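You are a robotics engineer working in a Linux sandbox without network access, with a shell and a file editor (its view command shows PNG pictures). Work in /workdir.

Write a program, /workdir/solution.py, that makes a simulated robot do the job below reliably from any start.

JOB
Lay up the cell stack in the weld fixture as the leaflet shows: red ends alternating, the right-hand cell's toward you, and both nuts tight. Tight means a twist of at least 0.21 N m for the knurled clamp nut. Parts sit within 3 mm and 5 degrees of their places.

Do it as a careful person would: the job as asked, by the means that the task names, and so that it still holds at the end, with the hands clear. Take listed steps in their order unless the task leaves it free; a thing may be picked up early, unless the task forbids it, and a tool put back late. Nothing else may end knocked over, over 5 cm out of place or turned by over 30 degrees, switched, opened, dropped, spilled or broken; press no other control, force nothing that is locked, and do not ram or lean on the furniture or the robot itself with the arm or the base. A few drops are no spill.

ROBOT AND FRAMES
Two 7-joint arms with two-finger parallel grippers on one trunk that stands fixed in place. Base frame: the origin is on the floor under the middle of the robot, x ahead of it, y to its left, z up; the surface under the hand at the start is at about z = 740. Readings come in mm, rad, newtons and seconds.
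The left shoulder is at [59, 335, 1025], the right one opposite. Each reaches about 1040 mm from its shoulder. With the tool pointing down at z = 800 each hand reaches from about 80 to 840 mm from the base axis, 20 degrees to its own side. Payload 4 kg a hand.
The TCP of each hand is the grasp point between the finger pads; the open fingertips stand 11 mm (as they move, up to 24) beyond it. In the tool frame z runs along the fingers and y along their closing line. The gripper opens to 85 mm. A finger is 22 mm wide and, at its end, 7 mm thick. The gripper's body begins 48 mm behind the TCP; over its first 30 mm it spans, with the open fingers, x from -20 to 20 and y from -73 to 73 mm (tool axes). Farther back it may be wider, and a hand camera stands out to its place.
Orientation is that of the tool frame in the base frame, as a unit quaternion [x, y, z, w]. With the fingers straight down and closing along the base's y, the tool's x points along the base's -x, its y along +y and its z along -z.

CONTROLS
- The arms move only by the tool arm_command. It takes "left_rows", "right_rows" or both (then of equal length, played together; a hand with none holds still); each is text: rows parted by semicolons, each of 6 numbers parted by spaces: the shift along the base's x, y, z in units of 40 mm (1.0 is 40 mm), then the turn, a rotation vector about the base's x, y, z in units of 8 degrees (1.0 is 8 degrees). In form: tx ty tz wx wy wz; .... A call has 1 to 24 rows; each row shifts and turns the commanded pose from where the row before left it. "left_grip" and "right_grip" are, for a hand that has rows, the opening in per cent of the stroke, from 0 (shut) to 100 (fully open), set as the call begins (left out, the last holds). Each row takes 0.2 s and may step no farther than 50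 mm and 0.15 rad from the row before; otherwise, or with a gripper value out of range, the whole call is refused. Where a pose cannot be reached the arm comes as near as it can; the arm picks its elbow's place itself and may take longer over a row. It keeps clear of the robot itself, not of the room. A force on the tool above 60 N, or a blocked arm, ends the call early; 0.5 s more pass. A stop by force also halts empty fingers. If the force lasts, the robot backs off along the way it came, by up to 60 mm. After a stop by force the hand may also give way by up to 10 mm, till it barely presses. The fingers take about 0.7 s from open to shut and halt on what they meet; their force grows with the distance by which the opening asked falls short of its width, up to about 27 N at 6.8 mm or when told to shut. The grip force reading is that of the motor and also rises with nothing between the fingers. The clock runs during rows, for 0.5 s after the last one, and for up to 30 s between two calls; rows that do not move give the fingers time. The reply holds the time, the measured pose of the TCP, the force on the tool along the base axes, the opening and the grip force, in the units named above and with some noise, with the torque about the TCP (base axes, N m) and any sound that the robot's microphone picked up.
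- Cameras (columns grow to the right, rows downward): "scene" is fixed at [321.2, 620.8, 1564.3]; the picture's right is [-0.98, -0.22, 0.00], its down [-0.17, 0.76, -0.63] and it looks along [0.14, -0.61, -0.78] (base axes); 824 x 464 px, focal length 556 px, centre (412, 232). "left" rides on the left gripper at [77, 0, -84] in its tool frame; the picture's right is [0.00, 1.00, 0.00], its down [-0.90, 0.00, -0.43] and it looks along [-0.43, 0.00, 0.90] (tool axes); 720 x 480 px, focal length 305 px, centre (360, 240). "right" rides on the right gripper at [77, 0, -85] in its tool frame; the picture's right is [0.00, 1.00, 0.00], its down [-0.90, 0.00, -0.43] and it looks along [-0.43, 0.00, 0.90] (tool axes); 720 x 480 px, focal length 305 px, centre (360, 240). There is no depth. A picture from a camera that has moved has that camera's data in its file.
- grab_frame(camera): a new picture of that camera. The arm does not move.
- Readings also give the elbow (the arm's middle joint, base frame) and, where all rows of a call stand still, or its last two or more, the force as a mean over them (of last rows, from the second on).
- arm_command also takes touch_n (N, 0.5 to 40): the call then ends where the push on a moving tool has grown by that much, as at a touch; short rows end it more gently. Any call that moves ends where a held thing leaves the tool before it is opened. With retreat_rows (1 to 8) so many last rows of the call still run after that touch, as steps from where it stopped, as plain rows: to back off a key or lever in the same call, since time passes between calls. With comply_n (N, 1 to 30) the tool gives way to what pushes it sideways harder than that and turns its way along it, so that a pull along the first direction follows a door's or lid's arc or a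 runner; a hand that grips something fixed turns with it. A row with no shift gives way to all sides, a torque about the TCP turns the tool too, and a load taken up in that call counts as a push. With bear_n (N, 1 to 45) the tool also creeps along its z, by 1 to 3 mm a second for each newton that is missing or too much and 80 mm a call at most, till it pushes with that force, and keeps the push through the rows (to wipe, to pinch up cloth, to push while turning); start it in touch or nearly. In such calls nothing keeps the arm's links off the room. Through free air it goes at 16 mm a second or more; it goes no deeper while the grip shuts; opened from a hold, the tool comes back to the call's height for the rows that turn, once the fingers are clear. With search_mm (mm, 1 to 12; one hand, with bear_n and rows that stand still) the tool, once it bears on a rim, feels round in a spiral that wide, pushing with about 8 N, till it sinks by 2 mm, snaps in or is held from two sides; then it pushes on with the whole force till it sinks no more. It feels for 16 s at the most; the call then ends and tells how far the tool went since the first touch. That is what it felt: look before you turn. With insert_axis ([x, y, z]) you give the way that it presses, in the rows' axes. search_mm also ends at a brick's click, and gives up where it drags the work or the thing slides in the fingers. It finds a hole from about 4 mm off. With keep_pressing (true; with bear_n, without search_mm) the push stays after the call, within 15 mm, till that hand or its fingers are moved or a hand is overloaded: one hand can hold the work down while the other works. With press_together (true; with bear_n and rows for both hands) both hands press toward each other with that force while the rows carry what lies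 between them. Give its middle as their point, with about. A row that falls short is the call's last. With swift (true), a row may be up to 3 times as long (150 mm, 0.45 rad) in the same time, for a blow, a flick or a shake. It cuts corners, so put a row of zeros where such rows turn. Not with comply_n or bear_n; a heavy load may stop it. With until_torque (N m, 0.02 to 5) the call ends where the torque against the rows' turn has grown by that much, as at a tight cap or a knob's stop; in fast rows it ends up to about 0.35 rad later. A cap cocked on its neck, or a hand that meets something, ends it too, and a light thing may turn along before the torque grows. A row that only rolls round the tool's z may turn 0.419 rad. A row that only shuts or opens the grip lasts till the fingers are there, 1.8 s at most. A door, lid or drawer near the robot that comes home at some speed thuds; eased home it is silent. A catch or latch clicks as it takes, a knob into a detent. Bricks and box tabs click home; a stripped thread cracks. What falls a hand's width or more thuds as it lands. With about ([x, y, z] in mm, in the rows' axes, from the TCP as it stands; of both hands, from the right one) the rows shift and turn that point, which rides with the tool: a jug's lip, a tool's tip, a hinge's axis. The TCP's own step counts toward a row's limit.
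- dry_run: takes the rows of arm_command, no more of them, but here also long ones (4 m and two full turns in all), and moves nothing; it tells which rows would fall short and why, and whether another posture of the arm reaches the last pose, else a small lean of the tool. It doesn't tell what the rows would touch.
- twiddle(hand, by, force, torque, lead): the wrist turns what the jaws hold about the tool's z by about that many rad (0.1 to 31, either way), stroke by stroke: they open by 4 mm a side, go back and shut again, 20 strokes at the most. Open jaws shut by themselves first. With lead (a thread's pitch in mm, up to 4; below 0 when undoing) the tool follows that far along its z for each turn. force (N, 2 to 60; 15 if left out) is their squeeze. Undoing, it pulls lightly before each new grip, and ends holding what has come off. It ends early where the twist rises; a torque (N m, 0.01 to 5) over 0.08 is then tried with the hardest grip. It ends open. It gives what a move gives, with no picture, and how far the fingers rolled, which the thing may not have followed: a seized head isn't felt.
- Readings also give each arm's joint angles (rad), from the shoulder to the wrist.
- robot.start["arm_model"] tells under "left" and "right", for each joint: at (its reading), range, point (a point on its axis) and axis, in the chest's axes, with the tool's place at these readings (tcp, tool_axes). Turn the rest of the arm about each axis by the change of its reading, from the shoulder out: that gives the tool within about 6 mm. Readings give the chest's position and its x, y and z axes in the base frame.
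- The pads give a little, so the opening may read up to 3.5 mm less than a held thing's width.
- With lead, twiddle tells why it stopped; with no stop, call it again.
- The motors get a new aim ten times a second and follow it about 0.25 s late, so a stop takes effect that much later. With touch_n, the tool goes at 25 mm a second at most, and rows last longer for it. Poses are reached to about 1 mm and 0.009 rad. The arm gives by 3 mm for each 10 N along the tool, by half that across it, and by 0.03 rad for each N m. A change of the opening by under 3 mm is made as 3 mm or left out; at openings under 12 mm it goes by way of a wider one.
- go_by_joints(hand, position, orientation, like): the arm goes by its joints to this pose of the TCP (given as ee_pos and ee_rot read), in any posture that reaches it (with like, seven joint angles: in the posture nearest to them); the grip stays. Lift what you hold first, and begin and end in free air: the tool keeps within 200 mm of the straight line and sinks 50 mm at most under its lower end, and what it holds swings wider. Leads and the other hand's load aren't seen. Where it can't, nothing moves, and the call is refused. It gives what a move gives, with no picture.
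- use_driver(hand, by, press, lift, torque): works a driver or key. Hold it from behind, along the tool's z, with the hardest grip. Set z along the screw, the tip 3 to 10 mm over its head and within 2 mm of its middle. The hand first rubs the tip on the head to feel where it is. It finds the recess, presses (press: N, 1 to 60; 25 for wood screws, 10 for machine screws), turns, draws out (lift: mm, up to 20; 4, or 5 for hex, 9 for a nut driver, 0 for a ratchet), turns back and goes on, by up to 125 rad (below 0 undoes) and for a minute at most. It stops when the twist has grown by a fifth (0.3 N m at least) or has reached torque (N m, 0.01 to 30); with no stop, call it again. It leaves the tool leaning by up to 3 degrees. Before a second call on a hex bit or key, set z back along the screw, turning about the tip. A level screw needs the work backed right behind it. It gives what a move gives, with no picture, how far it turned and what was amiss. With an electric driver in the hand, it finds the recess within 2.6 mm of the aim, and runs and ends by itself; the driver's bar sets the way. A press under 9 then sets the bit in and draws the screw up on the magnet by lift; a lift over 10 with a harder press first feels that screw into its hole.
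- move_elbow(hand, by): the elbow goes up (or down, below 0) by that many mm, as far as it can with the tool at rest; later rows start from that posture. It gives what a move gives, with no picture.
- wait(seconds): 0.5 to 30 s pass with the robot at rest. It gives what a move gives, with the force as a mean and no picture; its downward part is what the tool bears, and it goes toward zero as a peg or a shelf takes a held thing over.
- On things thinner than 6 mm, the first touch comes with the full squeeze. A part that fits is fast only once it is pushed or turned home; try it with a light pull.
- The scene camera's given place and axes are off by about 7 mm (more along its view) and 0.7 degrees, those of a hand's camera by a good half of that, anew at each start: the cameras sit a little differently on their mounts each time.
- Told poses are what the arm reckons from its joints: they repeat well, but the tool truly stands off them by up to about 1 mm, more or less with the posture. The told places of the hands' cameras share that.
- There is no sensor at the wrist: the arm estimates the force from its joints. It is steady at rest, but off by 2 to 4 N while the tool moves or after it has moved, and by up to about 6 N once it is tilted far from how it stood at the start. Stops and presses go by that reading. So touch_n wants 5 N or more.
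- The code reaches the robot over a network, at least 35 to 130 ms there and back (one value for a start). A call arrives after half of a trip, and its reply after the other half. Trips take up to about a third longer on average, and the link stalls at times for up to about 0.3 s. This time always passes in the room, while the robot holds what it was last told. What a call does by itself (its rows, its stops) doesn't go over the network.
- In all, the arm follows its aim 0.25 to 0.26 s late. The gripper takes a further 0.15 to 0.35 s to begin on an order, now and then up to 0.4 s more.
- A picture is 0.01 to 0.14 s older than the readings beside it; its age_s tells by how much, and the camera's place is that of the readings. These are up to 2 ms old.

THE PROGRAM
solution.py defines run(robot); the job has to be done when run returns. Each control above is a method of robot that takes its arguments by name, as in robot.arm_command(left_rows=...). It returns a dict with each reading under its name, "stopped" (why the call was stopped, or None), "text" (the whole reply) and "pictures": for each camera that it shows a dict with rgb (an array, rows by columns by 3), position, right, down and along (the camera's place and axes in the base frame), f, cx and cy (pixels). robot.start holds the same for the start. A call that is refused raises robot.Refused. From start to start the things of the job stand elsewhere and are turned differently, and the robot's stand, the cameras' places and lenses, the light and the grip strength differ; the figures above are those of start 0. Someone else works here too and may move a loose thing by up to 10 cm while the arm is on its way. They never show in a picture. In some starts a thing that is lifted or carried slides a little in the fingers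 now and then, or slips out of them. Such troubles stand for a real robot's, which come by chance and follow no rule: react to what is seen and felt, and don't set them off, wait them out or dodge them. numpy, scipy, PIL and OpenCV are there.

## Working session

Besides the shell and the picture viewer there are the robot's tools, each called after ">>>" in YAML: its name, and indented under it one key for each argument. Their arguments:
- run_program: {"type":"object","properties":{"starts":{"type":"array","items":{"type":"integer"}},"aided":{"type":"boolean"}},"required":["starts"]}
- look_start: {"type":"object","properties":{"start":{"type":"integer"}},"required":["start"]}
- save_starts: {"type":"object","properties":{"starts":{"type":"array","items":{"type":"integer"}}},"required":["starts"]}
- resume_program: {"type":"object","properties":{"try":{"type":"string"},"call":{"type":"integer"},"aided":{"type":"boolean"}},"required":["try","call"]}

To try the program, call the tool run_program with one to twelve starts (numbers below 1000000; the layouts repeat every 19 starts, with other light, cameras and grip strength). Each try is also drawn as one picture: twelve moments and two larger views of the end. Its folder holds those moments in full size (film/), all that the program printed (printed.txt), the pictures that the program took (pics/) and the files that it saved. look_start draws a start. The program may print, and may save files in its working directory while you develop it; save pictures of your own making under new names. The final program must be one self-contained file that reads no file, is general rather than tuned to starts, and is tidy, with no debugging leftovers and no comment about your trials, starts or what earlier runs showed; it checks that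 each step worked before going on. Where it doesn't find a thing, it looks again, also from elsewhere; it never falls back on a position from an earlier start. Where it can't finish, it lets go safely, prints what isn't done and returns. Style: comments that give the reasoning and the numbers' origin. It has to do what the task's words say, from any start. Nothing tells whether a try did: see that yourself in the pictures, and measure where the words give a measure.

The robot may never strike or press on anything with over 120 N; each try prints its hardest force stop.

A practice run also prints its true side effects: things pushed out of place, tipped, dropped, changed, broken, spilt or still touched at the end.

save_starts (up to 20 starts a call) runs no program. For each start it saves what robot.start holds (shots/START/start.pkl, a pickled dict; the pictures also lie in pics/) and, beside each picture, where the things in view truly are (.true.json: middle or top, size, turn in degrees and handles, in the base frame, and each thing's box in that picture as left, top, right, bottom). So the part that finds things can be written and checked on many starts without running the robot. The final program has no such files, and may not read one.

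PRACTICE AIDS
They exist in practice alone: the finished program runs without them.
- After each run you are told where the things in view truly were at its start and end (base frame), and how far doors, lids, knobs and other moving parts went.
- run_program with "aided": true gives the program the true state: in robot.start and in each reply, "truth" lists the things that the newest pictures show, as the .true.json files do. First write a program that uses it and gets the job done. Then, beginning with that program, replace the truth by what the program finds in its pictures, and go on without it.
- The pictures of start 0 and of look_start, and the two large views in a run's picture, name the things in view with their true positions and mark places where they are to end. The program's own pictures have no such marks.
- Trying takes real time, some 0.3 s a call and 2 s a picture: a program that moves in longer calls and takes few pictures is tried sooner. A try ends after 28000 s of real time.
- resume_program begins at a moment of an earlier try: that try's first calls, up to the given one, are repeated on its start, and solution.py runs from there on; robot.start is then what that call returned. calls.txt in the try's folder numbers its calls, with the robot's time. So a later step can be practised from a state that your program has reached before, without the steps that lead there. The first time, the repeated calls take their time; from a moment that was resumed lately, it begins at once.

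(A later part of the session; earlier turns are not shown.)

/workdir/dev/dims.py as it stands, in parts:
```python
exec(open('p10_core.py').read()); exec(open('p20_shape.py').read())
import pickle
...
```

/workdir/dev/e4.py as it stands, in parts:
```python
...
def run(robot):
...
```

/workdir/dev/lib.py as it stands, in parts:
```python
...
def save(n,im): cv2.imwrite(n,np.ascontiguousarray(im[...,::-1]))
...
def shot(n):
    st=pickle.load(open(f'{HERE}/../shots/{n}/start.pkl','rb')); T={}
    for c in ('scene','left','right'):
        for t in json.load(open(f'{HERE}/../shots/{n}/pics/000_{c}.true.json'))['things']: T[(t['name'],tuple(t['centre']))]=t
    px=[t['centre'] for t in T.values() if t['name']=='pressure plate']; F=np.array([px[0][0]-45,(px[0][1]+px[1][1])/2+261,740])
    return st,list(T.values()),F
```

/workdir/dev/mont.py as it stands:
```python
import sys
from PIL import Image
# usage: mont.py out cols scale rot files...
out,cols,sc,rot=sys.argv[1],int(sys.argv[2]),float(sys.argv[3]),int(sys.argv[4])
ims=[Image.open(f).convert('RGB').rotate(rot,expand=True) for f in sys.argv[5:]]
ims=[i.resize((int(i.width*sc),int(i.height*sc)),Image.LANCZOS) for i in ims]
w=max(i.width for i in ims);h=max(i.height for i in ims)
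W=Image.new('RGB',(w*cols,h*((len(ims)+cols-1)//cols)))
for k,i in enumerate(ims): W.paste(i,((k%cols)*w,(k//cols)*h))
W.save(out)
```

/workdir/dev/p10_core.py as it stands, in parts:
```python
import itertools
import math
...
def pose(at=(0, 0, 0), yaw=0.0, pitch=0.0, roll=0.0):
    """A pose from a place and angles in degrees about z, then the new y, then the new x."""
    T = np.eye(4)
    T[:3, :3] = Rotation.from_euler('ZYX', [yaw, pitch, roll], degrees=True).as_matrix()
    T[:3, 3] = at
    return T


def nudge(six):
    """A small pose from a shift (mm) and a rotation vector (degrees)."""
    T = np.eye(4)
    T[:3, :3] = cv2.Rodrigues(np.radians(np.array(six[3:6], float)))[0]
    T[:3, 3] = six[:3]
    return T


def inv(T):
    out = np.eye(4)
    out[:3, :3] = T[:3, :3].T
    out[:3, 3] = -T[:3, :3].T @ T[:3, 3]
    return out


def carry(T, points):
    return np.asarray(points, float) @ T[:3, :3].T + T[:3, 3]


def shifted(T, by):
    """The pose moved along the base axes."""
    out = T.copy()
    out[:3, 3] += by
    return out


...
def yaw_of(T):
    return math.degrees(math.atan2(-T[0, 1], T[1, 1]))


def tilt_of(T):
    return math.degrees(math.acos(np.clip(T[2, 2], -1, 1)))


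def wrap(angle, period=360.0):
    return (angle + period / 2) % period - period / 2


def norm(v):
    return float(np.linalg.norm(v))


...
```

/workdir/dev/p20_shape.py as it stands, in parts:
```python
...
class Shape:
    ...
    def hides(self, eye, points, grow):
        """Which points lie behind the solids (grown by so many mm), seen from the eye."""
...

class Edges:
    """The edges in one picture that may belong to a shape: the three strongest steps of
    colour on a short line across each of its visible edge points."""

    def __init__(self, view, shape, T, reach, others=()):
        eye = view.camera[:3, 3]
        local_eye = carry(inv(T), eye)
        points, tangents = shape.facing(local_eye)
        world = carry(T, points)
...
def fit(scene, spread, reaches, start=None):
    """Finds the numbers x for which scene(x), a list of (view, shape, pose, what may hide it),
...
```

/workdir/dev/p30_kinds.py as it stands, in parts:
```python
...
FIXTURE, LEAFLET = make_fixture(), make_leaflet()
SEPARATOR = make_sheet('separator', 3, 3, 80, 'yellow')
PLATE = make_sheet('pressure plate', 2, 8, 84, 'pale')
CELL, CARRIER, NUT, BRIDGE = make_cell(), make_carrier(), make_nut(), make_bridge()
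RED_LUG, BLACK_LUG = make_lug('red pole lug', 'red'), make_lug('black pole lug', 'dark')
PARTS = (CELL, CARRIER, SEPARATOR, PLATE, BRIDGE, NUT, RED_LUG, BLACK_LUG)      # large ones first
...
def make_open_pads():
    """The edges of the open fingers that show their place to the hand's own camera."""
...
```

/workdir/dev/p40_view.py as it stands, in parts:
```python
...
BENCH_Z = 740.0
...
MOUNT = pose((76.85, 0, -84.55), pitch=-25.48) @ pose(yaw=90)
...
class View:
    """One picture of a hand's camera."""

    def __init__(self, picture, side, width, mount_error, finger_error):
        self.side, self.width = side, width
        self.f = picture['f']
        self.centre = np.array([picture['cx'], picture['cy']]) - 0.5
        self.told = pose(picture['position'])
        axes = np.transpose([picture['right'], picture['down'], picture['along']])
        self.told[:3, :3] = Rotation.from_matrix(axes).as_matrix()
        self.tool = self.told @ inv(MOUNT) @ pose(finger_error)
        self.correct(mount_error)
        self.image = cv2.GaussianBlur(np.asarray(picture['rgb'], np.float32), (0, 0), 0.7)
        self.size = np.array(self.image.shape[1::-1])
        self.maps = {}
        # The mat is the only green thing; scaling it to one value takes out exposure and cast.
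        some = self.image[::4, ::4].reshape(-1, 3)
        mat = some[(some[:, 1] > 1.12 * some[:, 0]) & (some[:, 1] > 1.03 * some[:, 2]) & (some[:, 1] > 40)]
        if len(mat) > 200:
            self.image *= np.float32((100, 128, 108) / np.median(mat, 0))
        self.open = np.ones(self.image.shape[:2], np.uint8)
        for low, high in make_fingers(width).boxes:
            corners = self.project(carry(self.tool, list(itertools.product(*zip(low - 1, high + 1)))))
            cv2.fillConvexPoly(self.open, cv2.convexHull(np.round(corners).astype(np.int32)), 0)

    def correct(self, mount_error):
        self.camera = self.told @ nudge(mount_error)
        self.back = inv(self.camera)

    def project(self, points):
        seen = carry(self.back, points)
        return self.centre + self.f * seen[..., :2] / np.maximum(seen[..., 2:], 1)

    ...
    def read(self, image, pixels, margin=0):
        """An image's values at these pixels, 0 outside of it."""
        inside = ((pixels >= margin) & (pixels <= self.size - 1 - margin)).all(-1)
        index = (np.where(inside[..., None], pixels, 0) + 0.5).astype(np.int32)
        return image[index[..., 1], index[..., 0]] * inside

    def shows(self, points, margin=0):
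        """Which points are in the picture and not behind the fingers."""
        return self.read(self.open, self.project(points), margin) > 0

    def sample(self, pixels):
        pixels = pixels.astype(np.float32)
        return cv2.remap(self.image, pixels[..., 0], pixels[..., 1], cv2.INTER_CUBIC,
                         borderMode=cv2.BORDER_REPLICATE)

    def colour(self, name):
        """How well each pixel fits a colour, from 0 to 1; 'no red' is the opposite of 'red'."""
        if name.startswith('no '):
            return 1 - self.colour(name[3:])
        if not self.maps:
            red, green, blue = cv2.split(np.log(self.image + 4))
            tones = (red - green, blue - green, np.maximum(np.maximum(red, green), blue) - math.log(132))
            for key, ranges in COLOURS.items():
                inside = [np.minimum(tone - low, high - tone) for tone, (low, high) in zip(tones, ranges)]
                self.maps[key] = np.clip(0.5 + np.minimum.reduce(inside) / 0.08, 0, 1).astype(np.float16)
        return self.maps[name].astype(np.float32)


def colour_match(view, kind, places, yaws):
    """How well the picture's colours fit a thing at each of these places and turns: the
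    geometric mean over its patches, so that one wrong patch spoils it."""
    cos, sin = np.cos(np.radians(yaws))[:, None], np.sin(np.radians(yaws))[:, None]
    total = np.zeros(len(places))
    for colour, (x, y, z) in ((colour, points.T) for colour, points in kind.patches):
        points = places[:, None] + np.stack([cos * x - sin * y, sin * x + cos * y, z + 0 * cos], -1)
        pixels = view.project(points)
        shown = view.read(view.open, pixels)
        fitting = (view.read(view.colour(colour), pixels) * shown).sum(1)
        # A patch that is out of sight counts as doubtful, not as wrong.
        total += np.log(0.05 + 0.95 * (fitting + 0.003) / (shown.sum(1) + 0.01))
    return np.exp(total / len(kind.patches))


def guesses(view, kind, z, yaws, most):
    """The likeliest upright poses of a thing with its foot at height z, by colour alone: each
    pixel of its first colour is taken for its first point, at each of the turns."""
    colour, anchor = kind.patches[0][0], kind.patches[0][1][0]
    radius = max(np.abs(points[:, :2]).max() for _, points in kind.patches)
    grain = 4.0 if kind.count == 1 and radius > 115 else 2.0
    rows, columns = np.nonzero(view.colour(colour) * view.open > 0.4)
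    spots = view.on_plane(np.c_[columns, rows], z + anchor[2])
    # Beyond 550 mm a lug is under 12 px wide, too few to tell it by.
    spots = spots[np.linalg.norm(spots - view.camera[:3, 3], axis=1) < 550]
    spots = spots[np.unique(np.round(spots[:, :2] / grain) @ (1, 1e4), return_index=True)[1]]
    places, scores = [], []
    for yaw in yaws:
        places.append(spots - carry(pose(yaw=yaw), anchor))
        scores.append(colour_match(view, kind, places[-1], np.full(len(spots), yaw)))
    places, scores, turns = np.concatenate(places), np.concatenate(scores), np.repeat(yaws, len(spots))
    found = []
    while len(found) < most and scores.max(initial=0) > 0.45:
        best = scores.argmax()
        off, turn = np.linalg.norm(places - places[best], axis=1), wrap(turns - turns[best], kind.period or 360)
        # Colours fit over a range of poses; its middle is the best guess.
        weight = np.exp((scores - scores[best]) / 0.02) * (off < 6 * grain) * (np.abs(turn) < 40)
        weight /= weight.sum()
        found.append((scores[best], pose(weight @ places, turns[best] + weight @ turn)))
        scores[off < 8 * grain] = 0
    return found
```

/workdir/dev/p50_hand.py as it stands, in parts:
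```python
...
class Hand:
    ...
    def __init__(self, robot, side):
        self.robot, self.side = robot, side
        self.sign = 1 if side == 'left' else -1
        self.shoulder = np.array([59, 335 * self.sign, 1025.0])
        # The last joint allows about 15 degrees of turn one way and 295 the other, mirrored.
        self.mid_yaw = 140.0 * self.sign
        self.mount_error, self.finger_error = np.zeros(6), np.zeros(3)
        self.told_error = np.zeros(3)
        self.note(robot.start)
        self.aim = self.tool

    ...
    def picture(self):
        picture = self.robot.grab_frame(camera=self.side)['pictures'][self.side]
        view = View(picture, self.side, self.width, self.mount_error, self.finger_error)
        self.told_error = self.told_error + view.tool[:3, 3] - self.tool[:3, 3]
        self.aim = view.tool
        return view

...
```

```bash
cd /workdir/dev && python3 - <<'E'
s=open('p40_view.py').read()
s=s.replace('''    def __init__(self, picture, side, width, mount_error, finger_error):
        self.side, self.width = side, width
''','''    def __init__(self, picture, width, errors):
''')
s=s.replace('''        self.tool = self.told @ inv(MOUNT) @ pose(finger_error)
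        self.correct(mount_error)
''','''        self.correct(errors)
''')
s=s.replace('''    def correct(self, mount_error):
        self.camera = self.told @ nudge(mount_error)
        self.back = inv(self.camera)
''','''    def correct(self, errors):
        """Takes in what the told figures are off by: the camera on its mount (6 numbers), the
        fingers (3) and the whole arm (3)."""
        told = shifted(self.told, errors[9:12])
        self.camera, self.tool = told @ nudge(errors[:6]), told @ inv(MOUNT) @ pose(errors[6:9])
        self.back = inv(self.camera)
''')
open('p40_view.py','w').write(s)
s=open('p50_hand.py').read()
s=s.replace('''        self.mount_error, self.finger_error = np.zeros(6), np.zeros(3)
''','''        self.errors = np.zeros(12)          # see View.correct
''')
s=s.replace('''        picture = self.robot.grab_frame(camera=self.side)['pictures'][self.side]
        view = View(picture, self.side, self.width, self.mount_error, self.finger_error)
''','''        view = View(self.robot.grab_frame(camera=self.side)['pictures'][self.side], self.width, self.errors)
''')
open('p50_hand.py','w').write(s)
s=open('p10_core.py').read()
open('p10_core.py','w').write(s.replace('import itertools','import copy\nimport itertools'))
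E
cat > p60_bench.py <<'E'


# ---------------------------------------------------------------- what is where

def settle(views, kind, T, spread, reaches, others=(), about=None):
    """Fits a thing's pose to the edges in some pictures. spread tells how far it may shift and
    turn in the frame `about` (its top, unless given). Gives the pose, the share of its visible
    edges that are met, and how many points of them there are."""
    about = T @ pose((0, 0, kind.height)) if about is None else about
    rest = inv(about) @ T
    x, met = fit(lambda x: [(view, kind, about @ nudge(x) @ rest, others) for view in views], spread, reaches)
    met = np.concatenate(met)
    return about @ nudge(x) @ rest, met.sum() / (len(met) + 5), len(met)


def calibrate(views, T):
    """From pictures of the fixture at about T, taken from three sides with the fingers open:
    the errors of camera and fingers, the fixture's pose, and how well the edges are met."""
    pads, unmasked = make_open_pads(), copy.copy(views[0])
    unmasked.open = np.ones_like(unmasked.open)

    def scene(x, with_pads):
        for view in (*views, unmasked):
            view.correct(np.r_[x[:9], 0, 0, 0])
        return ([(view, FIXTURE, T @ nudge(x[9:]), ()) for view in views]
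                + [(unmasked, pads, unmasked.tool, ())] * with_pads)

    # The fingers are so near that they only come within reach of the fit in its second part.
    spread = (4, 4, 6, 0.5, 0.5, 0.5, 0.7, 0.7, 0.7, 6, 6, 1, 0.1, 0.1, 3)
    x, _ = fit(lambda x: scene(x, False), spread, (14, 8, 4))
    x, met = fit(lambda x: scene(x, True), spread, (6, 3, 2), x)
    return x[:9], T @ nudge(x[9:]), min(m.sum() / (len(m) + 5) for m in met)


def foot_height(kind):
    """Where a thing's foot is looked for: the racks' floors are 6 mm over the bench."""
    return BENCH_Z + {SEPARATOR: 6, PLATE: 6, CELL: 3}.get(kind, 0)


def loose_spread(kind):
    """Tall things may lean in or on a rack; low ones lie flat."""
    if kind.height > 50:
        return 5, 5, 4, 2.5, 1.5, 5
    return 4, 4, 1.5, 0.3, 0.3, 15 if kind.period else 1e-3


def sightings(view, kind, others, most):
    """Things of a kind in one picture, as (colour match, edge match, pose)."""
    # Between two turns that are tried, the farthest patch moves by about 6 mm.
    radius = max(np.abs(points[:, :2]).max() for _, points in kind.patches)
    yaws = np.linspace(0, kind.period, math.ceil(kind.period * radius / 340), endpoint=False) if kind.period else [0]
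    found = []
    for colour, T in guesses(view, kind, foot_height(kind), np.array(yaws, float), most):
        # A lug's foot is nearly square, so colours can't tell its turn.
        turns = (0, 45, 90, 135) if kind in (RED_LUG, BLACK_LUG) else (0,)
        T, edges, _ = max((settle([view], kind, T @ pose(yaw=turn), loose_spread(kind), (6, 3, 2), others)
                           for turn in turns), key=lambda result: result[1])
        found.append((colour_at(view, kind, T), edges, T))
    return found
E
python3 - <<'E'
s=open('/workdir/dev/p40_view.py').read()
a=s.index("def colour_match"); b=s.index("def guesses")
s=s[:a]+'''def colour_match(view, kind, places, turn):
    """How well the picture's colours fit a thing, turned by the pose `turn`, at each of these
    places: the geometric mean over its patches, so that one wrong patch spoils it."""
    total = np.zeros(len(places))
    for colour, points in kind.patches:
        pixels = view.project(places[:, None] + points @ turn[:3, :3].T)
        shown = view.read(view.open, pixels)
        fitting = (view.read(view.colour(colour), pixels) * shown).sum(1)
        # A patch that is out of sight counts as doubtful, not as wrong.
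        total += np.log(0.05 + 0.95 * (fitting + 0.003) / (shown.sum(1) + 0.01))
    return np.exp(total / len(kind.patches))


def colour_at(view, kind, T):
    return colour_match(view, kind, T[None, :3, 3], T)[0]


'''+s[b:]
s=s.replace("colour_match(view, kind, places[-1], np.full(len(spots), yaw))","colour_match(view, kind, places[-1], pose(yaw=yaw))")
s=s.replace('''        if name.startswith('no '):
            return 1 - self.colour(name[3:])
''','')
s=s.replace('''                self.maps[key] = np.clip(0.5 + np.minimum.reduce(inside) / 0.08, 0, 1).astype(np.float16)
        return self.maps[name].astype(np.float32)
''','''                self.maps[key] = np.clip(0.5 + np.minimum.reduce(inside) / 0.08, 0, 1)
        if name not in self.maps:
            self.maps[name] = 1 - self.maps[name[3:]]
        return self.maps[name]
''')
open('/workdir/dev/p40_view.py','w').write(s)
E
cat > t12.py <<'E'
from lib import *
import sys,re
NAMES={'prismatic cell':CELL,'pressure plate':PLATE,'insulating separator':SEPARATOR,'busbar carrier':CARRIER,'bridge busbar':BRIDGE,'black pole lug':BLACK_LUG,'red pole lug':RED_LUG,'knurled clamp nut':NUT}
def load(run):
    data=pickle.load(open(f'../runs/{run}/data.pkl','rb')); n=int(run.split('start')[1])%19; st,T,F=shot(n); F=F+[0,-1,0]; views=[]
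    for side in('right','left'):
        V=[View(d['pic'],85,np.zeros(12)) for d in data if d['hand']==side and d['tag']=='cal']
        e,P,q=calibrate(V,guesses(V[2],FIXTURE,740,np.arange(-20,21,4),1)[0][1]); e=np.r_[e,F-P[:3,3]]; print(side,e,round(q,2))
        views+=[(d,e) for d in data if d['hand']==side]
    return views,[(NAMES[t['name']],np.array(t['centre']),t['yaw']+90) for t in T],F
if __name__=='__main__':
  res=[]; tm={}
  for r in sys.argv[1:]:
    views,T,F=load(r)
    for i,(d,e) in enumerate(views):
        v=View(d['pic'],85,e)
        for k in PARTS:
            t=time.time(); S=sightings(v,k,(),k.count+1); tm[k.name]=tm.get(k.name,0)+time.time()-t
            for c,ed,P in S:
                mid=carry(P,[0,0,k.height/2]); best=min(((norm((mid-p)[:2]),j) for j,(kk,p,y) in enumerate(T) if kk is k))
                j=best[1]; res.append(dict(run=r,i=i,kind=k.name,c=c,e=ed,err=best[0],j=j,dyaw=wrap(yaw_of(P)-T[j][2],k.period or 1),pos=mid,rel=mid-F))
  pickle.dump(res,open('/tmp/res.pkl','wb')); print(tm)
E
cat > t13.py <<'E'
import pickle,numpy as np
np.set_printoptions(precision=2,suppress=True,linewidth=200)
res=pickle.load(open('/tmp/res.pkl','rb'))
for k in dict.fromkeys(r['kind'] for r in res):
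    R=[r for r in res if r['kind']==k]; good=[r for r in R if r['err']<4]; bad=[r for r in R if r['err']>=4]
    print('==',k,len(good),'colour',np.percentile([r['c'] for r in good],[5,25,50,75]),'edge',np.percentile([r['e'] for r in good],[5,25,50,75]),'err',np.percentile([r['err'] for r in good],[50,95]),'dyaw',np.percentile([abs(r['dyaw']) for r in good],[50,90,100]))
    best={}
    for r in good: best.setdefault((r['run'],r['j']),[]).append(round(float(r['c']*r['e']),2))
    print('  worst best',sorted((sorted(v)[::-1][:3],k[0][9:],k[1]) for k,v in best.items())[:4],len(best))
    for r in sorted(bad,key=lambda r:-r['c']*r['e'])[:(14 if 'nut' in k else 5)]: print('   bad',r['run'],r['i'],'%.2f %.2f = %.2f err %.0f'%(r['c'],r['e'],r['c']*r['e'],r['err']),r['rel'].round())
E
time python3 t12.py 006_start2 006_start9 006_start15 006_start8; python3 t13.py
```

```text
right [-2.73  2.51  1.5   0.1   0.13  0.11  0.47 -0.12  0.01 -0.72  1.32  0.73] 0.69
left [-3.06  1.14  8.92 -0.15  0.1  -0.16  0.39 -0.19  1.06 -0.84  0.    0.13] 0.64
right [-2.38  1.3  -8.96 -0.28 -0.15 -0.16  0.58 -0.11  0.01 -0.74 -0.48  0.36] 0.68
left [-1.56  0.55  0.29 -0.04  0.22  0.26  0.64  0.08 -0.96  0.28 -0.37 -1.75] 0.68
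right [ -0.49   1.31 -10.41  -0.01  -0.23  -0.54   0.75   0.14  -0.75   0.01   1.03   0.09] 0.7
left [-1.6  -0.63 -2.06 -0.05 -0.16  0.07  0.39  0.03 -0.33  0.28 -0.6  -0.3 ] 0.71
right [-0.27 -2.51  0.12  0.1   0.07  0.03  0.61  0.16  0.37  0.22 -0.15  0.12] 0.65
left [-0.32 -4.46 -8.95 -0.15 -0.03 -0.07  0.8  -0.06 -0.3   0.74  1.83 -0.73] 0.66
{'cell': 16.887580394744873, 'busbar carrier': 28.525370359420776, 'separator': 18.851874589920044, 'pressure plate': 103.42286586761475, 'bridge busbar': 4.3600170612335205, 'clamp nut': 6.665919303894043, 'red pole lug': 4.316589117050171, 'black pole lug': 47.672881841659546}
== cell 97 colour [0.64 0.98 1.   1.  ] edge [0.57 0.61 0.65 0.68] err [1.21 3.49] dyaw [0.24 0.66 1.78]
  worst best [([0.42], '8', 0), ([0.62, 0.47, 0.45], '2', 1), ([0.66, 0.47, 0.44], '9', 1), ([0.66, 0.66, 0.66], '2', 2)] 15
   bad 006_start8 3 0.96 0.57 = 0.55 err 6 [235. 322.  43.]
   bad 006_start15 3 0.99 0.55 = 0.54 err 7 [ 32. 235.  53.]
   bad 006_start8 10 0.97 0.56 = 0.54 err 8 [237. 321.  39.]
   bad 006_start15 11 0.80 0.61 = 0.49 err 6 [ 36. 305.  49.]
   bad 006_start8 11 0.80 0.61 = 0.49 err 6 [ 37. 304.  48.]
== busbar carrier 20 colour [0.62 0.85 0.85 1.  ] edge [0.59 0.62 0.64 0.67] err [0.68 2.22] dyaw [0.44 0.7  0.8 ]
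  worst best [([0.59, 0.58, 0.54], '9', 9), ([0.61, 0.59, 0.58], '8', 9), ([0.62], '2', 9), ([0.75, 0.69, 0.65], '15', 9)] 4
   bad 006_start9 0 0.80 0.38 = 0.30 err 9 [-136. -293.   14.]
   bad 006_start8 4 0.55 0.54 = 0.30 err 6 [-147. -285.   11.]
   bad 006_start9 13 0.53 0.53 = 0.28 err 6 [-136. -296.   12.]
   bad 006_start15 4 0.64 0.42 = 0.26 err 23 [-134. -219.   13.]
   bad 006_start2 0 0.60 0.43 = 0.26 err 10 [-150. -364.   14.]
== separator 38 colour [0.63 1.   1.   1.  ] edge [0.19 0.65 0.72 0.76] err [1.39 3.45] dyaw [ 0.11  2.19 20.67]
  worst best [([0.71, 0.7], '2', 8), ([0.71, 0.7], '8', 8), ([0.73, 0.72], '15', 8), ([0.73, 0.72, 0.2], '2', 6)] 12
   bad 006_start8 4 1.00 0.68 = 0.68 err 6 [  45. -267.   46.]
   bad 006_start9 3 1.00 0.55 = 0.55 err 27 [  26. -242.   58.]
   bad 006_start15 3 0.88 0.58 = 0.51 err 17 [  30. -252.   51.]
   bad 006_start2 4 1.00 0.50 = 0.50 err 11 [  44. -207.   50.]
   bad 006_start2 3 0.88 0.57 = 0.50 err 17 [  31. -252.   51.]
== pressure plate 19 colour [0.87 1.   1.   1.  ] edge [0.48 0.57 0.6  0.65] err [0.78 1.75] dyaw [0.18 0.36 0.47]
  worst best [([0.57, 0.48], '8', 5), ([0.6, 0.55], '9', 5), ([0.65], '15', 5), ([0.65, 0.58], '2', 5)] 8
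   bad 006_start9 13 0.78 0.47 = 0.37 err 216 [-78.  -3.  39.]
   bad 006_start2 5 0.83 0.38 = 0.32 err 218 [-78.   0.  43.]
   bad 006_start9 0 0.84 0.36 = 0.30 err 223 [42. 43. 41.]
   bad 006_start2 13 0.82 0.36 = 0.30 err 216 [-78.  -2.  38.]
   bad 006_start8 9 1.00 0.27 = 0.26 err 421 [ 53. 241.  46.]
== bridge busbar 84 colour [0.73 0.93 1.   1.  ] edge [0.48 0.68 0.72 0.74] err [0.78 1.96] dyaw [ 0.33  1.24 40.85]
  worst best [([0.73, 0.72, 0.64], '9', 10), ([0.73, 0.73, 0.7], '2', 10), ([0.74, 0.74, 0.74], '15', 12), ([0.75, 0.73, 0.7], '8', 10)] 12
   bad 006_start2 4 0.81 0.39 = 0.32 err 16 [125. -22.  10.]
   bad 006_start8 12 0.72 0.44 = 0.31 err 17 [113. 106.  10.]
   bad 006_start8 2 0.78 0.38 = 0.30 err 14 [117. 109.  10.]
   bad 006_start15 4 0.83 0.33 = 0.27 err 8 [-167.  110.   10.]
   bad 006_start15 14 0.71 0.36 = 0.26 err 6 [-167.  105.   11.]
== clamp nut 29 colour [0.7  0.78 0.83 1.  ] edge [0.55 0.72 0.75 0.77] err [0.55 1.4 ] dyaw [0. 0. 0.]
  worst best [([0.65, 0.64, 0.62], '9', 15), ([0.72, 0.68, 0.63], '15', 15), ([0.76, 0.74, 0.74], '8', 15), ([0.79, 0.77, 0.76], '2', 15)] 4
   bad 006_start2 0 1.00 0.80 = 0.80 err 109 [-183.  -67.    8.]
   bad 006_start15 13 1.00 0.79 = 0.79 err 82 [-203.   18.    8.]
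   bad 006_start8 0 1.00 0.78 = 0.78 err 227 [-172. -114.    8.]
   bad 006_start15 8 1.00 0.78 = 0.78 err 81 [-202.   17.    8.]
   bad 006_start2 5 1.00 0.78 = 0.78 err 109 [-184.  -67.    8.]
   bad 006_start8 1 1.00 0.78 = 0.78 err 227 [-171. -114.    8.]
   bad 006_start15 5 1.00 0.77 = 0.77 err 82 [-202.   20.    8.]
   bad 006_start9 0 0.97 0.79 = 0.77 err 92 [-117. -135.    8.]
   bad 006_start15 12 1.00 0.77 = 0.77 err 83 [-203.   19.    8.]
   bad 006_start2 12 1.00 0.76 = 0.76 err 110 [-184.  -68.    8.]
   bad 006_start2 13 1.00 0.75 = 0.75 err 109 [-183.  -67.    8.]
   bad 006_start2 4 1.00 0.75 = 0.75 err 109 [-184.  -67.    8.]
   bad 006_start8 12 1.00 0.75 = 0.74 err 226 [-172. -113.    8.]
   bad 006_start9 1 0.97 0.77 = 0.74 err 92 [-117. -135.    8.]
== red pole lug 22 colour [0.76 0.88 0.92 0.97] edge [0.69 0.73 0.76 0.78] err [0.76 1.76] dyaw [0.24 1.94 5.3 ]
  worst best [([0.74, 0.72, 0.7], '2', 14), ([0.78, 0.76, 0.74], '15', 14), ([0.78, 0.77, 0.73], '9', 14), ([0.79, 0.73, 0.69], '8', 14)] 4
   bad 006_start2 1 0.57 0.33 = 0.18 err 592 [-190. -402.   11.]
   bad 006_start8 10 0.45 0.39 = 0.17 err 357 [121. 138.  11.]
   bad 006_start2 14 0.53 0.33 = 0.17 err 338 [110. 343.  11.]
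   bad 006_start9 3 0.34 0.49 = 0.17 err 522 [279. 126.  10.]
   bad 006_start15 3 0.66 0.25 = 0.16 err 15 [-98. 251.  11.]
== black pole lug 33 colour [0.69 0.84 0.87 0.91] edge [0.59 0.69 0.71 0.73] err [0.85 1.23] dyaw [ 0.37  2.46 80.97]
  worst best [([0.64, 0.63, 0.63], '2', 13), ([0.68, 0.66, 0.65], '15', 13), ([0.68, 0.67, 0.65], '8', 13), ([0.75, 0.68, 0.66], '9', 13)] 4
   bad 006_start15 8 0.47 0.79 = 0.37 err 307 [-88. 261.  11.]
   bad 006_start15 9 0.47 0.77 = 0.37 err 306 [-88. 260.  11.]
   bad 006_start2 9 0.47 0.76 = 0.36 err 87 [-192.  190.   11.]
   bad 006_start15 0 0.43 0.73 = 0.31 err 307 [-87. 262.  11.]
   bad 006_start15 14 0.41 0.72 = 0.29 err 308 [-90. 261.  11.]
real	3m54.491s
user	4m41.355s
sys	0m2.853s
```

```bash
cd /workdir/dev && python3 - <<'E'
s=open('p40_view.py').read()
a=s.index("def colour_match"); b=s.index("def colour_at")
s=s[:a]+'''def colour_match(view, kind, places, turn):
    """How well the picture's colours fit a thing, turned by the pose `turn`, at each of these
    places: a product over its patches, in which one wrong patch leaves a quarter."""
    score = np.ones(len(places))
    for colour, points in kind.patches:
        left = np.flatnonzero(score > 0.4)
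        pixels = view.project(places[left, None] + points @ turn[:3, :3].T)
        shown = view.read(view.open, pixels)
        fitting = (view.read(view.colour(colour), pixels) * shown).sum(1)
        # A patch that is out of sight counts as doubtful, not as wrong.
        score[left] *= (0.004 + (fitting + 0.003) / (shown.sum(1) + 0.01)) ** 0.25
    return score


'''+s[b:]
s=s.replace('''    # Beyond 550 mm a lug is under 12 px wide, too few to tell it by.
    spots = spots[np.linalg.norm(spots - view.camera[:3, 3], axis=1) < 550]
''','''    spots = spots[view.looks_down_on(spots, 65 if grain > 2 else 52)]
''')
s=s.replace('''    def sample(self, pixels):''','''    def looks_down_on(self, points, degrees):
        """Which points are seen at no more than this angle from straight above."""
        ray = self.camera[:3, 3] - points
        return ray[..., 2] > np.linalg.norm(ray, axis=-1) * math.cos(math.radians(degrees))

    def sample(self, pixels):''')
open('p40_view.py','w').write(s)

s=open('p20_shape.py').read()
s=s.replace('''class Edges:''','''def solids(placed):
    """The solids of some (shape, pose) pairs as boxes: middles, axes (as rows), half sizes."""
    boxes = [(T, np.array(low), np.array(high)) for shape, T in placed for low, high in shape.boxes
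             + [((x - r, y - r, z0), (x + r, y + r, z1)) for x, y, r, z0, z1, _ in shape.rods]]
    return (np.array([carry(T, (low + high) / 2) for T, low, high in boxes]),
            np.array([T[:3, :3].T for T, _, _ in boxes]),
            np.array([(high - low) / 2 for _, low, high in boxes]))


def moved(boxes, T):
    return carry(T, boxes[0]), boxes[1] @ T[:3, :3].T, boxes[2]


def bounds(boxes):
    """The low and high corners of the upright box round each of the boxes."""
    half = (np.abs(boxes[1]) * boxes[2][..., None]).sum(1)
    return boxes[0] - half, boxes[0] + half


def gap(a, b, enough=40.0):
    """The least distance between two sets of boxes (below 0: they overlap), by the 15 axes
    along which a pair of boxes can be apart. It may come out short, never long."""
    (low_a, high_a), (low_b, high_b) = bounds(a), bounds(b)
    i, j = np.nonzero(np.maximum(low_a[:, None] - high_b, low_b - high_a[:, None]).max(2) < enough)
    across = np.cross(a[1][i, :, None], b[1][j, None]).reshape(-1, 9, 3)
    axes = np.concatenate([a[1][i], b[1][j], across / (np.linalg.norm(across, axis=2, keepdims=True) + 1e-9)], 1)
    apart = np.abs(axes @ (b[0][j] - a[0][i])[..., None])[..., 0]
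    for boxes, k in ((a, i), (b, j)):
        apart -= (np.abs(axes @ boxes[1][k].transpose(0, 2, 1)) * boxes[2][k, None]).sum(2)
    return apart.max(1).min(initial=enough)


class Edges:''')
open('p20_shape.py','w').write(s)
E
cat > p60_bench.py <<'E'


# ---------------------------------------------------------------- what is where

def settle(views, kind, T, spread, reach, others=(), about=None):
    """Fits a thing's pose to the edges that lie within so many mm of it in some pictures. spread
    tells how far it may shift and turn in the frame `about` (its top, unless given). Gives the
    pose and the share of its visible edges that are met."""
    about = T @ pose((0, 0, kind.height)) if about is None else about
    rest = inv(about) @ T
    pixels = max(3.0, reach * views[-1].f / norm(about[:3, 3] - views[-1].camera[:3, 3]))
    reaches = np.geomspace(pixels, 2, 2 + int(math.log2(pixels / 1.5)))
    x, met = fit(lambda x: [(view, kind, about @ nudge(x) @ rest, others) for view in views], spread, reaches)
    return about @ nudge(x) @ rest, met[-1].sum() / (len(met[-1]) + 5)


def calibrate(views, T):
    """From pictures of the fixture at about T, taken from three sides with the fingers open:
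    the errors of camera and fingers, the fixture's pose, and how well the edges are met."""
    pads, unmasked = make_open_pads(), copy.copy(views[0])
    unmasked.open = np.ones_like(unmasked.open)

    def scene(x, with_pads):
        for view in (*views, unmasked):
            view.correct(np.r_[x[:9], 0, 0, 0])
        return ([(view, FIXTURE, T @ nudge(x[9:]), ()) for view in views]
                + [(unmasked, pads, unmasked.tool, ())] * with_pads)

    # The fingers are so near that they only come within reach of the fit in its second part.
    spread = (4, 4, 6, 0.5, 0.5, 0.5, 0.7, 0.7, 0.7, 6, 6, 1, 0.1, 0.1, 3)
    x, _ = fit(lambda x: scene(x, False), spread, (14, 8, 4))
    x, met = fit(lambda x: scene(x, True), spread, (6, 3, 2), x)
    return x[:9], T @ nudge(x[9:]), min(m.sum() / (len(m) + 5) for m in met)


def loose_spread(kind):
    """Tall things may lean in or on a rack; low ones lie flat."""
    if kind.height > 50:
        return 5, 5, 4, 2.5, 1.5, 5
    return 4, 4, 1.5, 0.3, 0.3, 15 if kind.period else 1e-3


def sightings(view, kind, others):
    """Things of a kind in one picture, as (score, pose). True ones score 0.55 to 0.8 where they
    are seen well, look-alikes up to 0.4."""
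    # Between two turns that are tried, the farthest patch moves by about 6 mm.
    radius = max(np.abs(points[:, :2]).max() for _, points in kind.patches)
    yaws = np.linspace(0, kind.period, max(1, math.ceil(kind.period * radius / 340)), endpoint=False)
    foot = BENCH_Z + {SEPARATOR: 6, PLATE: 6, CELL: 3}.get(kind, 0)     # the racks' floors are 6 mm up
    found = []
    for _, T in guesses(view, kind, foot, yaws, kind.count + 2):
        # A lug's foot is nearly square, so colours can't tell its turn.
        turns = (0, 45, 90, 135) if kind in (RED_LUG, BLACK_LUG) else (0,)
        T, edges = max((settle([view], kind, T @ pose(yaw=turn), loose_spread(kind), 6, others) for turn in turns),
                       key=lambda result: result[1])
        found.append((edges * colour_at(view, kind, T), T))
    return found


class Thing:
    def __init__(self, kind, T, loose=True):
        self.kind, self.pose, self.loose = kind, T, loose

    @property
    def top(self):
        return carry(self.pose, (0, 0, self.kind.height))


class Bench:
    """All that is known to stand on the bench, and where its mat has been seen bare."""

    GRID = np.stack(np.meshgrid(np.arange(150, 1050, 4.0), np.arange(-700, 700, 4.0), [BENCH_Z], indexing='ij'), -1)

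    def __init__(self):
        self.things = []
        self.bare = np.zeros(self.GRID.shape[:2], bool)

    def of(self, kind):
        return [thing for thing in self.things if thing.kind is kind]

    def others(self, but=None):
        return [(thing.kind, thing.pose) for thing in self.things if thing is not but]

    def bare_share(self, points):
        """How many of these points lie over mat that has been seen."""
        index = np.round((points[:, :2] - self.GRID[0, 0, 0, :2]) / 4).astype(int)
        return self.bare[tuple(np.clip(index, 0, np.array(self.bare.shape) - 1).T)].mean()

    def judges(self, view, thing):
        """Whether a picture would have to show a thing well, if it is still there."""
        points = carry(thing.pose, np.concatenate([points for _, points in thing.kind.patches]))
        shown = view.shows(points, 5)
        for shape, T in self.others(thing):
            shown &= ~shape.hides(carry(inv(T), view.camera[:3, 3]), carry(inv(T), points), 1.0)
        return shown.mean() > 0.9 and view.looks_down_on(thing.top, 40)

    def check(self, view, thing):
        """Follows a thing that is where it was, within a few mm, and forgets one that is not."""
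        T, edges = settle([view], thing.kind, thing.pose, loose_spread(thing.kind), 4, self.others(thing))
        if edges * colour_at(view, thing.kind, T) > 0.3:
            thing.pose = T
        else:
            self.things.remove(thing)

    def take_in(self, views):
        """Brings the record up to date from new pictures."""
        for view in views:
            points = self.GRID[:, :, 0]
            self.bare |= ((view.read(view.colour('bench') * view.open, view.project(points)) > 0.5)
                          & view.looks_down_on(points, 55))
            for thing in [thing for thing in self.things if thing.loose and self.judges(view, thing)]:
                self.check(view, thing)
        for kind in PARTS:
            if len(self.of(kind)) < kind.count:
                found = [one for view in views for one in sightings(view, kind, self.others())]
                for score, T in sorted(found, key=lambda one: -one[0]):
                    if score > 0.48 and len(self.of(kind)) < kind.count and self.has_room(kind, T):
                        self.things.append(Thing(kind, T))

    def has_room(self, kind, T):
        """A new thing can't be inside a known one, nor be a second sighting of it."""
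        top = carry(T, (0, 0, kind.height))
        return (all(norm(thing.top - top) > 20 for thing in self.things)
                and gap(solids([(kind, T)]), solids(self.others())) > -5)
E
cat > t14.py <<'E'
from t12 import *
for r in sys.argv[1:]:
    views,T,F=load(r); t=time.time()
    V=[View(d['pic'],85,e) for d,e in views]
    B=Bench(); B.things.append(Thing(FIXTURE,pose(F),False))
    for v in V:
        g=guesses(v,LEAFLET,740,np.arange(-24,25,1.5),1)
        if g:
            P,e=settle([v],LEAFLET,g[0][1],(4,15,.1,.1,.1,2),8,B.others(),g[0][1]); print('   leaflet',round(g[0][0],2),round(e,2),P[:3,3]-F,round(yaw_of(P),1))
    print('t',time.time()-t); t=time.time()
    B.take_in(V); print(r,'t',time.time()-t)
    for th in B.things[1:]:
        k=th.kind; mid=carry(th.pose,[0,0,k.height/2]); err,j=min(((norm((mid-p)[:2]),j) for j,(kk,p,y) in enumerate(T) if kk is k))
        print('  %-15s'%k.name,mid-T[j][1],'yaw %.1f tilt %.1f'%(wrap(yaw_of(th.pose)-T[j][2],k.period or 1),tilt_of(th.pose)))
    save(f'../v/bare_{r}.png',np.repeat(B.bare[::-1,::-1,None]*np.uint8(255),3,2))
E
python3 t14.py 006_start2 006_start9 006_start15 006_start8; python3 mont.py ../v/m.png 2 2 0 ../v/bare_*
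```

```text
right [-2.73  2.51  1.49  0.1   0.13  0.11  0.48 -0.12  0.   -0.71  1.32  0.73] 0.69
left [-3.06  1.14  8.92 -0.14  0.1  -0.16  0.39 -0.2   1.06 -0.84  0.    0.13] 0.64
   leaflet 0.71 0.19 [-94.4    2.98  -0.  ] 1.8
   leaflet 0.66 0.08 [-93.01  43.62   0.  ] 0.3
   leaflet 0.74 0.75 [205.4  -37.75   0.  ] -3.3
   leaflet 0.97 0.77 [208.56 -39.63   0.01] -3.3
   leaflet 0.74 0.76 [ 202.25 -106.03    0.  ] -3.4
   leaflet 0.71 0.05 [-100.48   11.41   -0.  ] -0.6
   leaflet 1.0 0.78 [205.45 -32.52   0.  ] -3.4
   leaflet 0.74 0.77 [205.07 -33.53   0.  ] -3.4
   leaflet 0.69 0.53 [213.31  43.83   0.01] -3.6
   leaflet 0.66 0.4 [-115.8   742.36   -0.  ] 0.2
   leaflet 0.74 0.72 [208.53 -21.95   0.  ] -3.2
   leaflet 0.99 0.74 [208.75 -29.15   0.  ] -3.2
   leaflet 0.74 0.78 [206.93 -28.4    0.  ] -3.1
   leaflet 0.7 0.03 [-100.74   24.61   -0.  ] -0.7
   leaflet 0.82 0.59 [212.28  78.9    0.  ] -3.3
   leaflet 0.74 0.0 [-113.47  733.83    0.  ] 0.1
t 10.26659369468689
006_start2 t 27.34352207183838
  cell            [-0.3   0.03 -2.5 ] yaw 0.4 tilt 0.3
  cell            [ 0.39 -1.92 -3.79] yaw -0.0 tilt 1.7
  cell            [ 0.12 -0.31 -3.25] yaw 0.1 tilt 0.1
  cell            [-0.64 -0.18 -3.23] yaw 0.2 tilt 0.3
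  busbar carrier  [-0.15 -0.44 -0.51] yaw -0.5 tilt 0.2
  separator       [-0.26 -2.12 -1.68] yaw -0.1 tilt 0.6
  separator       [ 0.05 -1.   -1.59] yaw 0.0 tilt 1.5
  separator       [ 0.42 -1.46 -2.33] yaw -0.1 tilt 1.8
  pressure plate  [ 0.05 -0.81 -2.22] yaw 0.2 tilt 1.1
  pressure plate  [ 0.22 -0.72 -2.57] yaw -0.1 tilt 0.5
  bridge busbar   [ 0.1  -0.6  -0.28] yaw 0.3 tilt 0.0
  bridge busbar   [ 0.19 -0.65 -0.87] yaw 0.2 tilt 0.0
  bridge busbar   [ 0.63 -0.57 -1.09] yaw 0.2 tilt 0.0
  clamp nut       [-51.09 -96.23  -0.21] yaw -0.0 tilt 0.0
  clamp nut       [-0.35  0.15 -0.31] yaw -0.0 tilt 0.0
  red pole lug    [-0.17 -0.55  0.43] yaw 0.1 tilt 0.0
  black pole lug  [-0.74 -0.7   0.11] yaw 0.2 tilt 0.0
right [-2.38  1.3  -8.96 -0.28 -0.15 -0.16  0.58 -0.11  0.01 -0.74 -0.48  0.37] 0.68
left [-1.56  0.55  0.29 -0.04  0.22  0.26  0.64  0.08 -0.96  0.28 -0.37 -1.75] 0.68
   leaflet 0.64 0.21 [-97.31  -7.3    0.  ] -0.5
   leaflet 0.61 0.34 [-94.01  47.48  -0.  ] -1.5
   leaflet 0.74 0.75 [202.89  48.84   0.  ] 5.0
   leaflet 1.0 0.69 [215.87 -76.51   0.  ] 5.0
   leaflet 0.74 0.69 [202.88  46.46   0.  ] 4.9
   leaflet 0.68 0.19 [-97.59 -10.25  -0.  ] 0.4
   leaflet 0.97 0.78 [200.67  59.86   0.  ] 5.0
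   leaflet 0.74 0.74 [202.1   49.08   0.  ] 5.0
   leaflet 0.64 0.51 [200.59 103.43   0.  ] 4.8
   leaflet 0.66 0.42 [-113.93  756.39   -0.  ] 0.0
   leaflet 0.91 0.72 [201.85  57.18   0.  ] 5.0
   leaflet 0.88 0.58 [215.01 -61.37   0.  ] 4.9
   leaflet 0.8 0.34 [198.94 103.85   0.  ] 7.6
   leaflet 0.68 0.01 [-101.4     5.41   -0.  ] 0.1
   leaflet 0.82 0.8 [200.4   57.52   0.  ] 5.1
   leaflet 0.74 0.7 [198.77  70.94  -0.  ] 5.0
t 8.828743934631348
006_start9 t 26.139111757278442
  cell            [ 0.24  0.22 -2.81] yaw -0.5 tilt 0.4
  cell            [ 0.81 -0.86 -4.68] yaw -0.2 tilt 0.9
  cell            [ 0.22  0.29 -3.57] yaw -0.0 tilt 0.3
  busbar carrier  [-0.42 -0.23  0.1 ] yaw -0.4 tilt 0.1
  separator       [-0.2  -1.56 -0.92] yaw -0.1 tilt 0.0
  separator       [ 0.19  0.74 -1.38] yaw -0.1 tilt 1.5
  separator       [-0.32 -0.11 -2.01] yaw -0.1 tilt 1.8
  pressure plate  [ 1.04 -1.38 -2.49] yaw 0.3 tilt 0.9
  pressure plate  [ 0.1  -0.19 -2.77] yaw -0.0 tilt 0.4
  bridge busbar   [ 0.08 -0.06 -0.66] yaw -0.0 tilt 0.0
  bridge busbar   [-0.1  -0.43 -0.65] yaw 0.3 tilt 0.0
  bridge busbar   [-0.31  0.37 -1.16] yaw -0.3 tilt 0.0
  clamp nut       [ -2.74 -91.5   -0.15] yaw -0.0 tilt 0.0
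  clamp nut       [-0.21 -0.28  0.06] yaw 0.0 tilt 0.0
  red pole lug    [-0.44 -0.28  0.  ] yaw 0.2 tilt 0.0
  black pole lug  [0.05 0.27 0.14] yaw -0.1 tilt 0.0
right [ -0.48   1.32 -10.4   -0.    -0.24  -0.54   0.75   0.15  -0.75   0.01   1.03   0.09] 0.7
left [-1.6  -0.63 -2.06 -0.05 -0.16  0.07  0.38  0.03 -0.33  0.28 -0.6  -0.3 ] 0.71
   leaflet 0.55 0.1 [-92.88  35.36   0.  ] -1.5
   leaflet 0.62 0.26 [-94.    59.58  -0.  ] -0.9
   leaflet 0.74 0.79 [245.1   -2.14   0.  ] -0.1
   leaflet 0.9 0.68 [247.38 -86.6    0.  ] 0.1
   leaflet 0.74 0.79 [245.65  -7.43   0.  ] -0.2
   leaflet 0.66 0.13 [-100.79   65.22   -0.  ] -0.9
   leaflet 1.0 0.79 [244.32  -4.25   0.  ] -0.2
   leaflet 0.74 0.77 [244.52 -10.81   0.  ] -0.2
   leaflet 0.5 0.19 [121.21  68.65  -0.  ] 0.8
   leaflet 0.66 0.42 [-115.7  758.    -0. ] 0.2
   leaflet 0.74 0.73 [245.79   4.32   0.  ] 0.2
   leaflet 0.83 0.71 [246.73 104.87   0.01] 0.1
   leaflet 0.74 0.78 [245.01  -2.16   0.  ] 0.2
   leaflet 0.65 0.02 [-102.57   47.93   -0.  ] -1.3
   leaflet 0.79 0.63 [243.55  79.91   0.  ] 0.1
   leaflet 0.74 0.0 [-108.05  714.48   -0.  ] 6.6
t 7.973644018173218
006_start15 t 25.37827205657959
  cell            [-0.41  1.21 -2.83] yaw 0.2 tilt 1.4
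  cell            [ 0.5  -0.81 -3.45] yaw 0.3 tilt 3.3
  cell            [ 1.37 -0.02 -3.7 ] yaw -0.0 tilt 0.2
  cell            [-0.19 -0.1  -3.86] yaw 0.1 tilt 0.8
  busbar carrier  [-0.22 -0.64 -0.23] yaw 0.2 tilt 0.0
  separator       [-0.33 -2.89 -1.7 ] yaw -0.2 tilt 2.0
  separator       [-0.16  0.37 -1.83] yaw -0.1 tilt 1.7
  separator       [ 0.05 -0.07 -2.03] yaw -0.2 tilt 1.8
  pressure plate  [ 1.58 -1.09 -2.7 ] yaw 0.5 tilt 0.7
  pressure plate  [-0.16 -0.4  -2.65] yaw -0.1 tilt 0.5
  bridge busbar   [ 0.08  0.18 -0.11] yaw -0.2 tilt 0.0
  bridge busbar   [-1.46 -1.35 -0.32] yaw 0.4 tilt 0.1
  bridge busbar   [ 0.05  0.67 -0.59] yaw 0.6 tilt 0.1
  clamp nut       [-81.89   7.49  -0.26] yaw 0.0 tilt 0.0
  clamp nut       [ 0.35 -1.51 -0.14] yaw -0.0 tilt 0.0
  red pole lug    [ 0.19 -1.2   0.01] yaw -0.1 tilt 0.0
  black pole lug  [-0.15 -0.27  0.05] yaw 0.5 tilt 0.0
right [-0.27 -2.51  0.12  0.1   0.07  0.03  0.61  0.16  0.37  0.22 -0.15  0.12] 0.65
left [-0.33 -4.46 -8.95 -0.15 -0.03 -0.07  0.8  -0.06 -0.3   0.74  1.83 -0.73] 0.66
   leaflet 0.74 0.71 [200.24 -19.49   0.  ] -7.9
   leaflet 0.66 0.1 [ 184.87 -165.22   -0.  ] 7.0
   leaflet 0.74 0.73 [200.37  -0.69   0.  ] -8.0
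   leaflet 1.0 0.79 [204.92  11.02   0.  ] -8.0
   leaflet 0.84 0.25 [ 189.57 -147.51    0.  ] -2.4
   leaflet 0.72 0.0 [-104.39    1.59    0.  ] 1.1
   leaflet 1.0 0.78 [200.88   7.95   0.  ] -8.0
   leaflet 0.74 0.74 [199.68   1.54   0.  ] -8.0
   leaflet 0.54 0.17 [116.87 293.47  -0.  ] 10.1
   leaflet 0.69 0.47 [-113.26  774.15   -0.  ] 0.1
   leaflet 0.75 0.68 [207.9   46.33   0.  ] -7.9
   leaflet 0.79 0.73 [213.07  73.15   0.  ] -8.0
   leaflet 0.74 0.79 [201.92  11.31  -0.  ] -7.9
   leaflet 0.71 0.0 [-104.83    1.26    0.  ] 0.7
   leaflet 0.83 0.7 [208.35  58.09   0.  ] -7.9
   leaflet 0.74 0.0 [-109.18  717.44   -0.  ] 2.4
t 8.961829662322998
006_start8 t 27.989403009414673
  cell            [ 0.18  1.06 -2.7 ] yaw -0.2 tilt 1.4
  cell            [ 1.48  0.83 -3.39] yaw -0.2 tilt 0.4
  cell            [ 0.53  0.09 -3.81] yaw -0.0 tilt 0.3
  cell            [ 6.81  3.49 -8.26] yaw 0.8 tilt 2.5
  busbar carrier  [-1.   -0.08  0.27] yaw -0.5 tilt 0.2
  separator       [ 0.05 -2.04 -1.11] yaw -0.1 tilt 0.4
  separator       [ 0.36 -0.75 -1.92] yaw -0.1 tilt 1.7
  separator       [ 0.35 -1.26 -2.14] yaw -0.1 tilt 1.8
  pressure plate  [ 0.97 -1.23 -2.12] yaw 0.3 tilt 0.9
  pressure plate  [ 0.17 -0.76 -3.07] yaw 0.0 tilt 0.4
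  bridge busbar   [ 0.2   0.13 -0.33] yaw 0.0 tilt 0.0
  bridge busbar   [ 0.59  0.03 -0.38] yaw -0.2 tilt 0.1
  bridge busbar   [ 0.14 -0.15 -0.7 ] yaw 0.0 tilt 0.0
  clamp nut       [  -0.55 -226.73   -0.17] yaw -0.0 tilt 0.0
  clamp nut       [-0.23 -0.89 -0.35] yaw 0.0 tilt 0.0
  red pole lug    [0.75 0.11 0.24] yaw 0.0 tilt 0.0
  black pole lug  [-0.23 -0.33 -0.15] yaw -0.1 tilt 0.0
```

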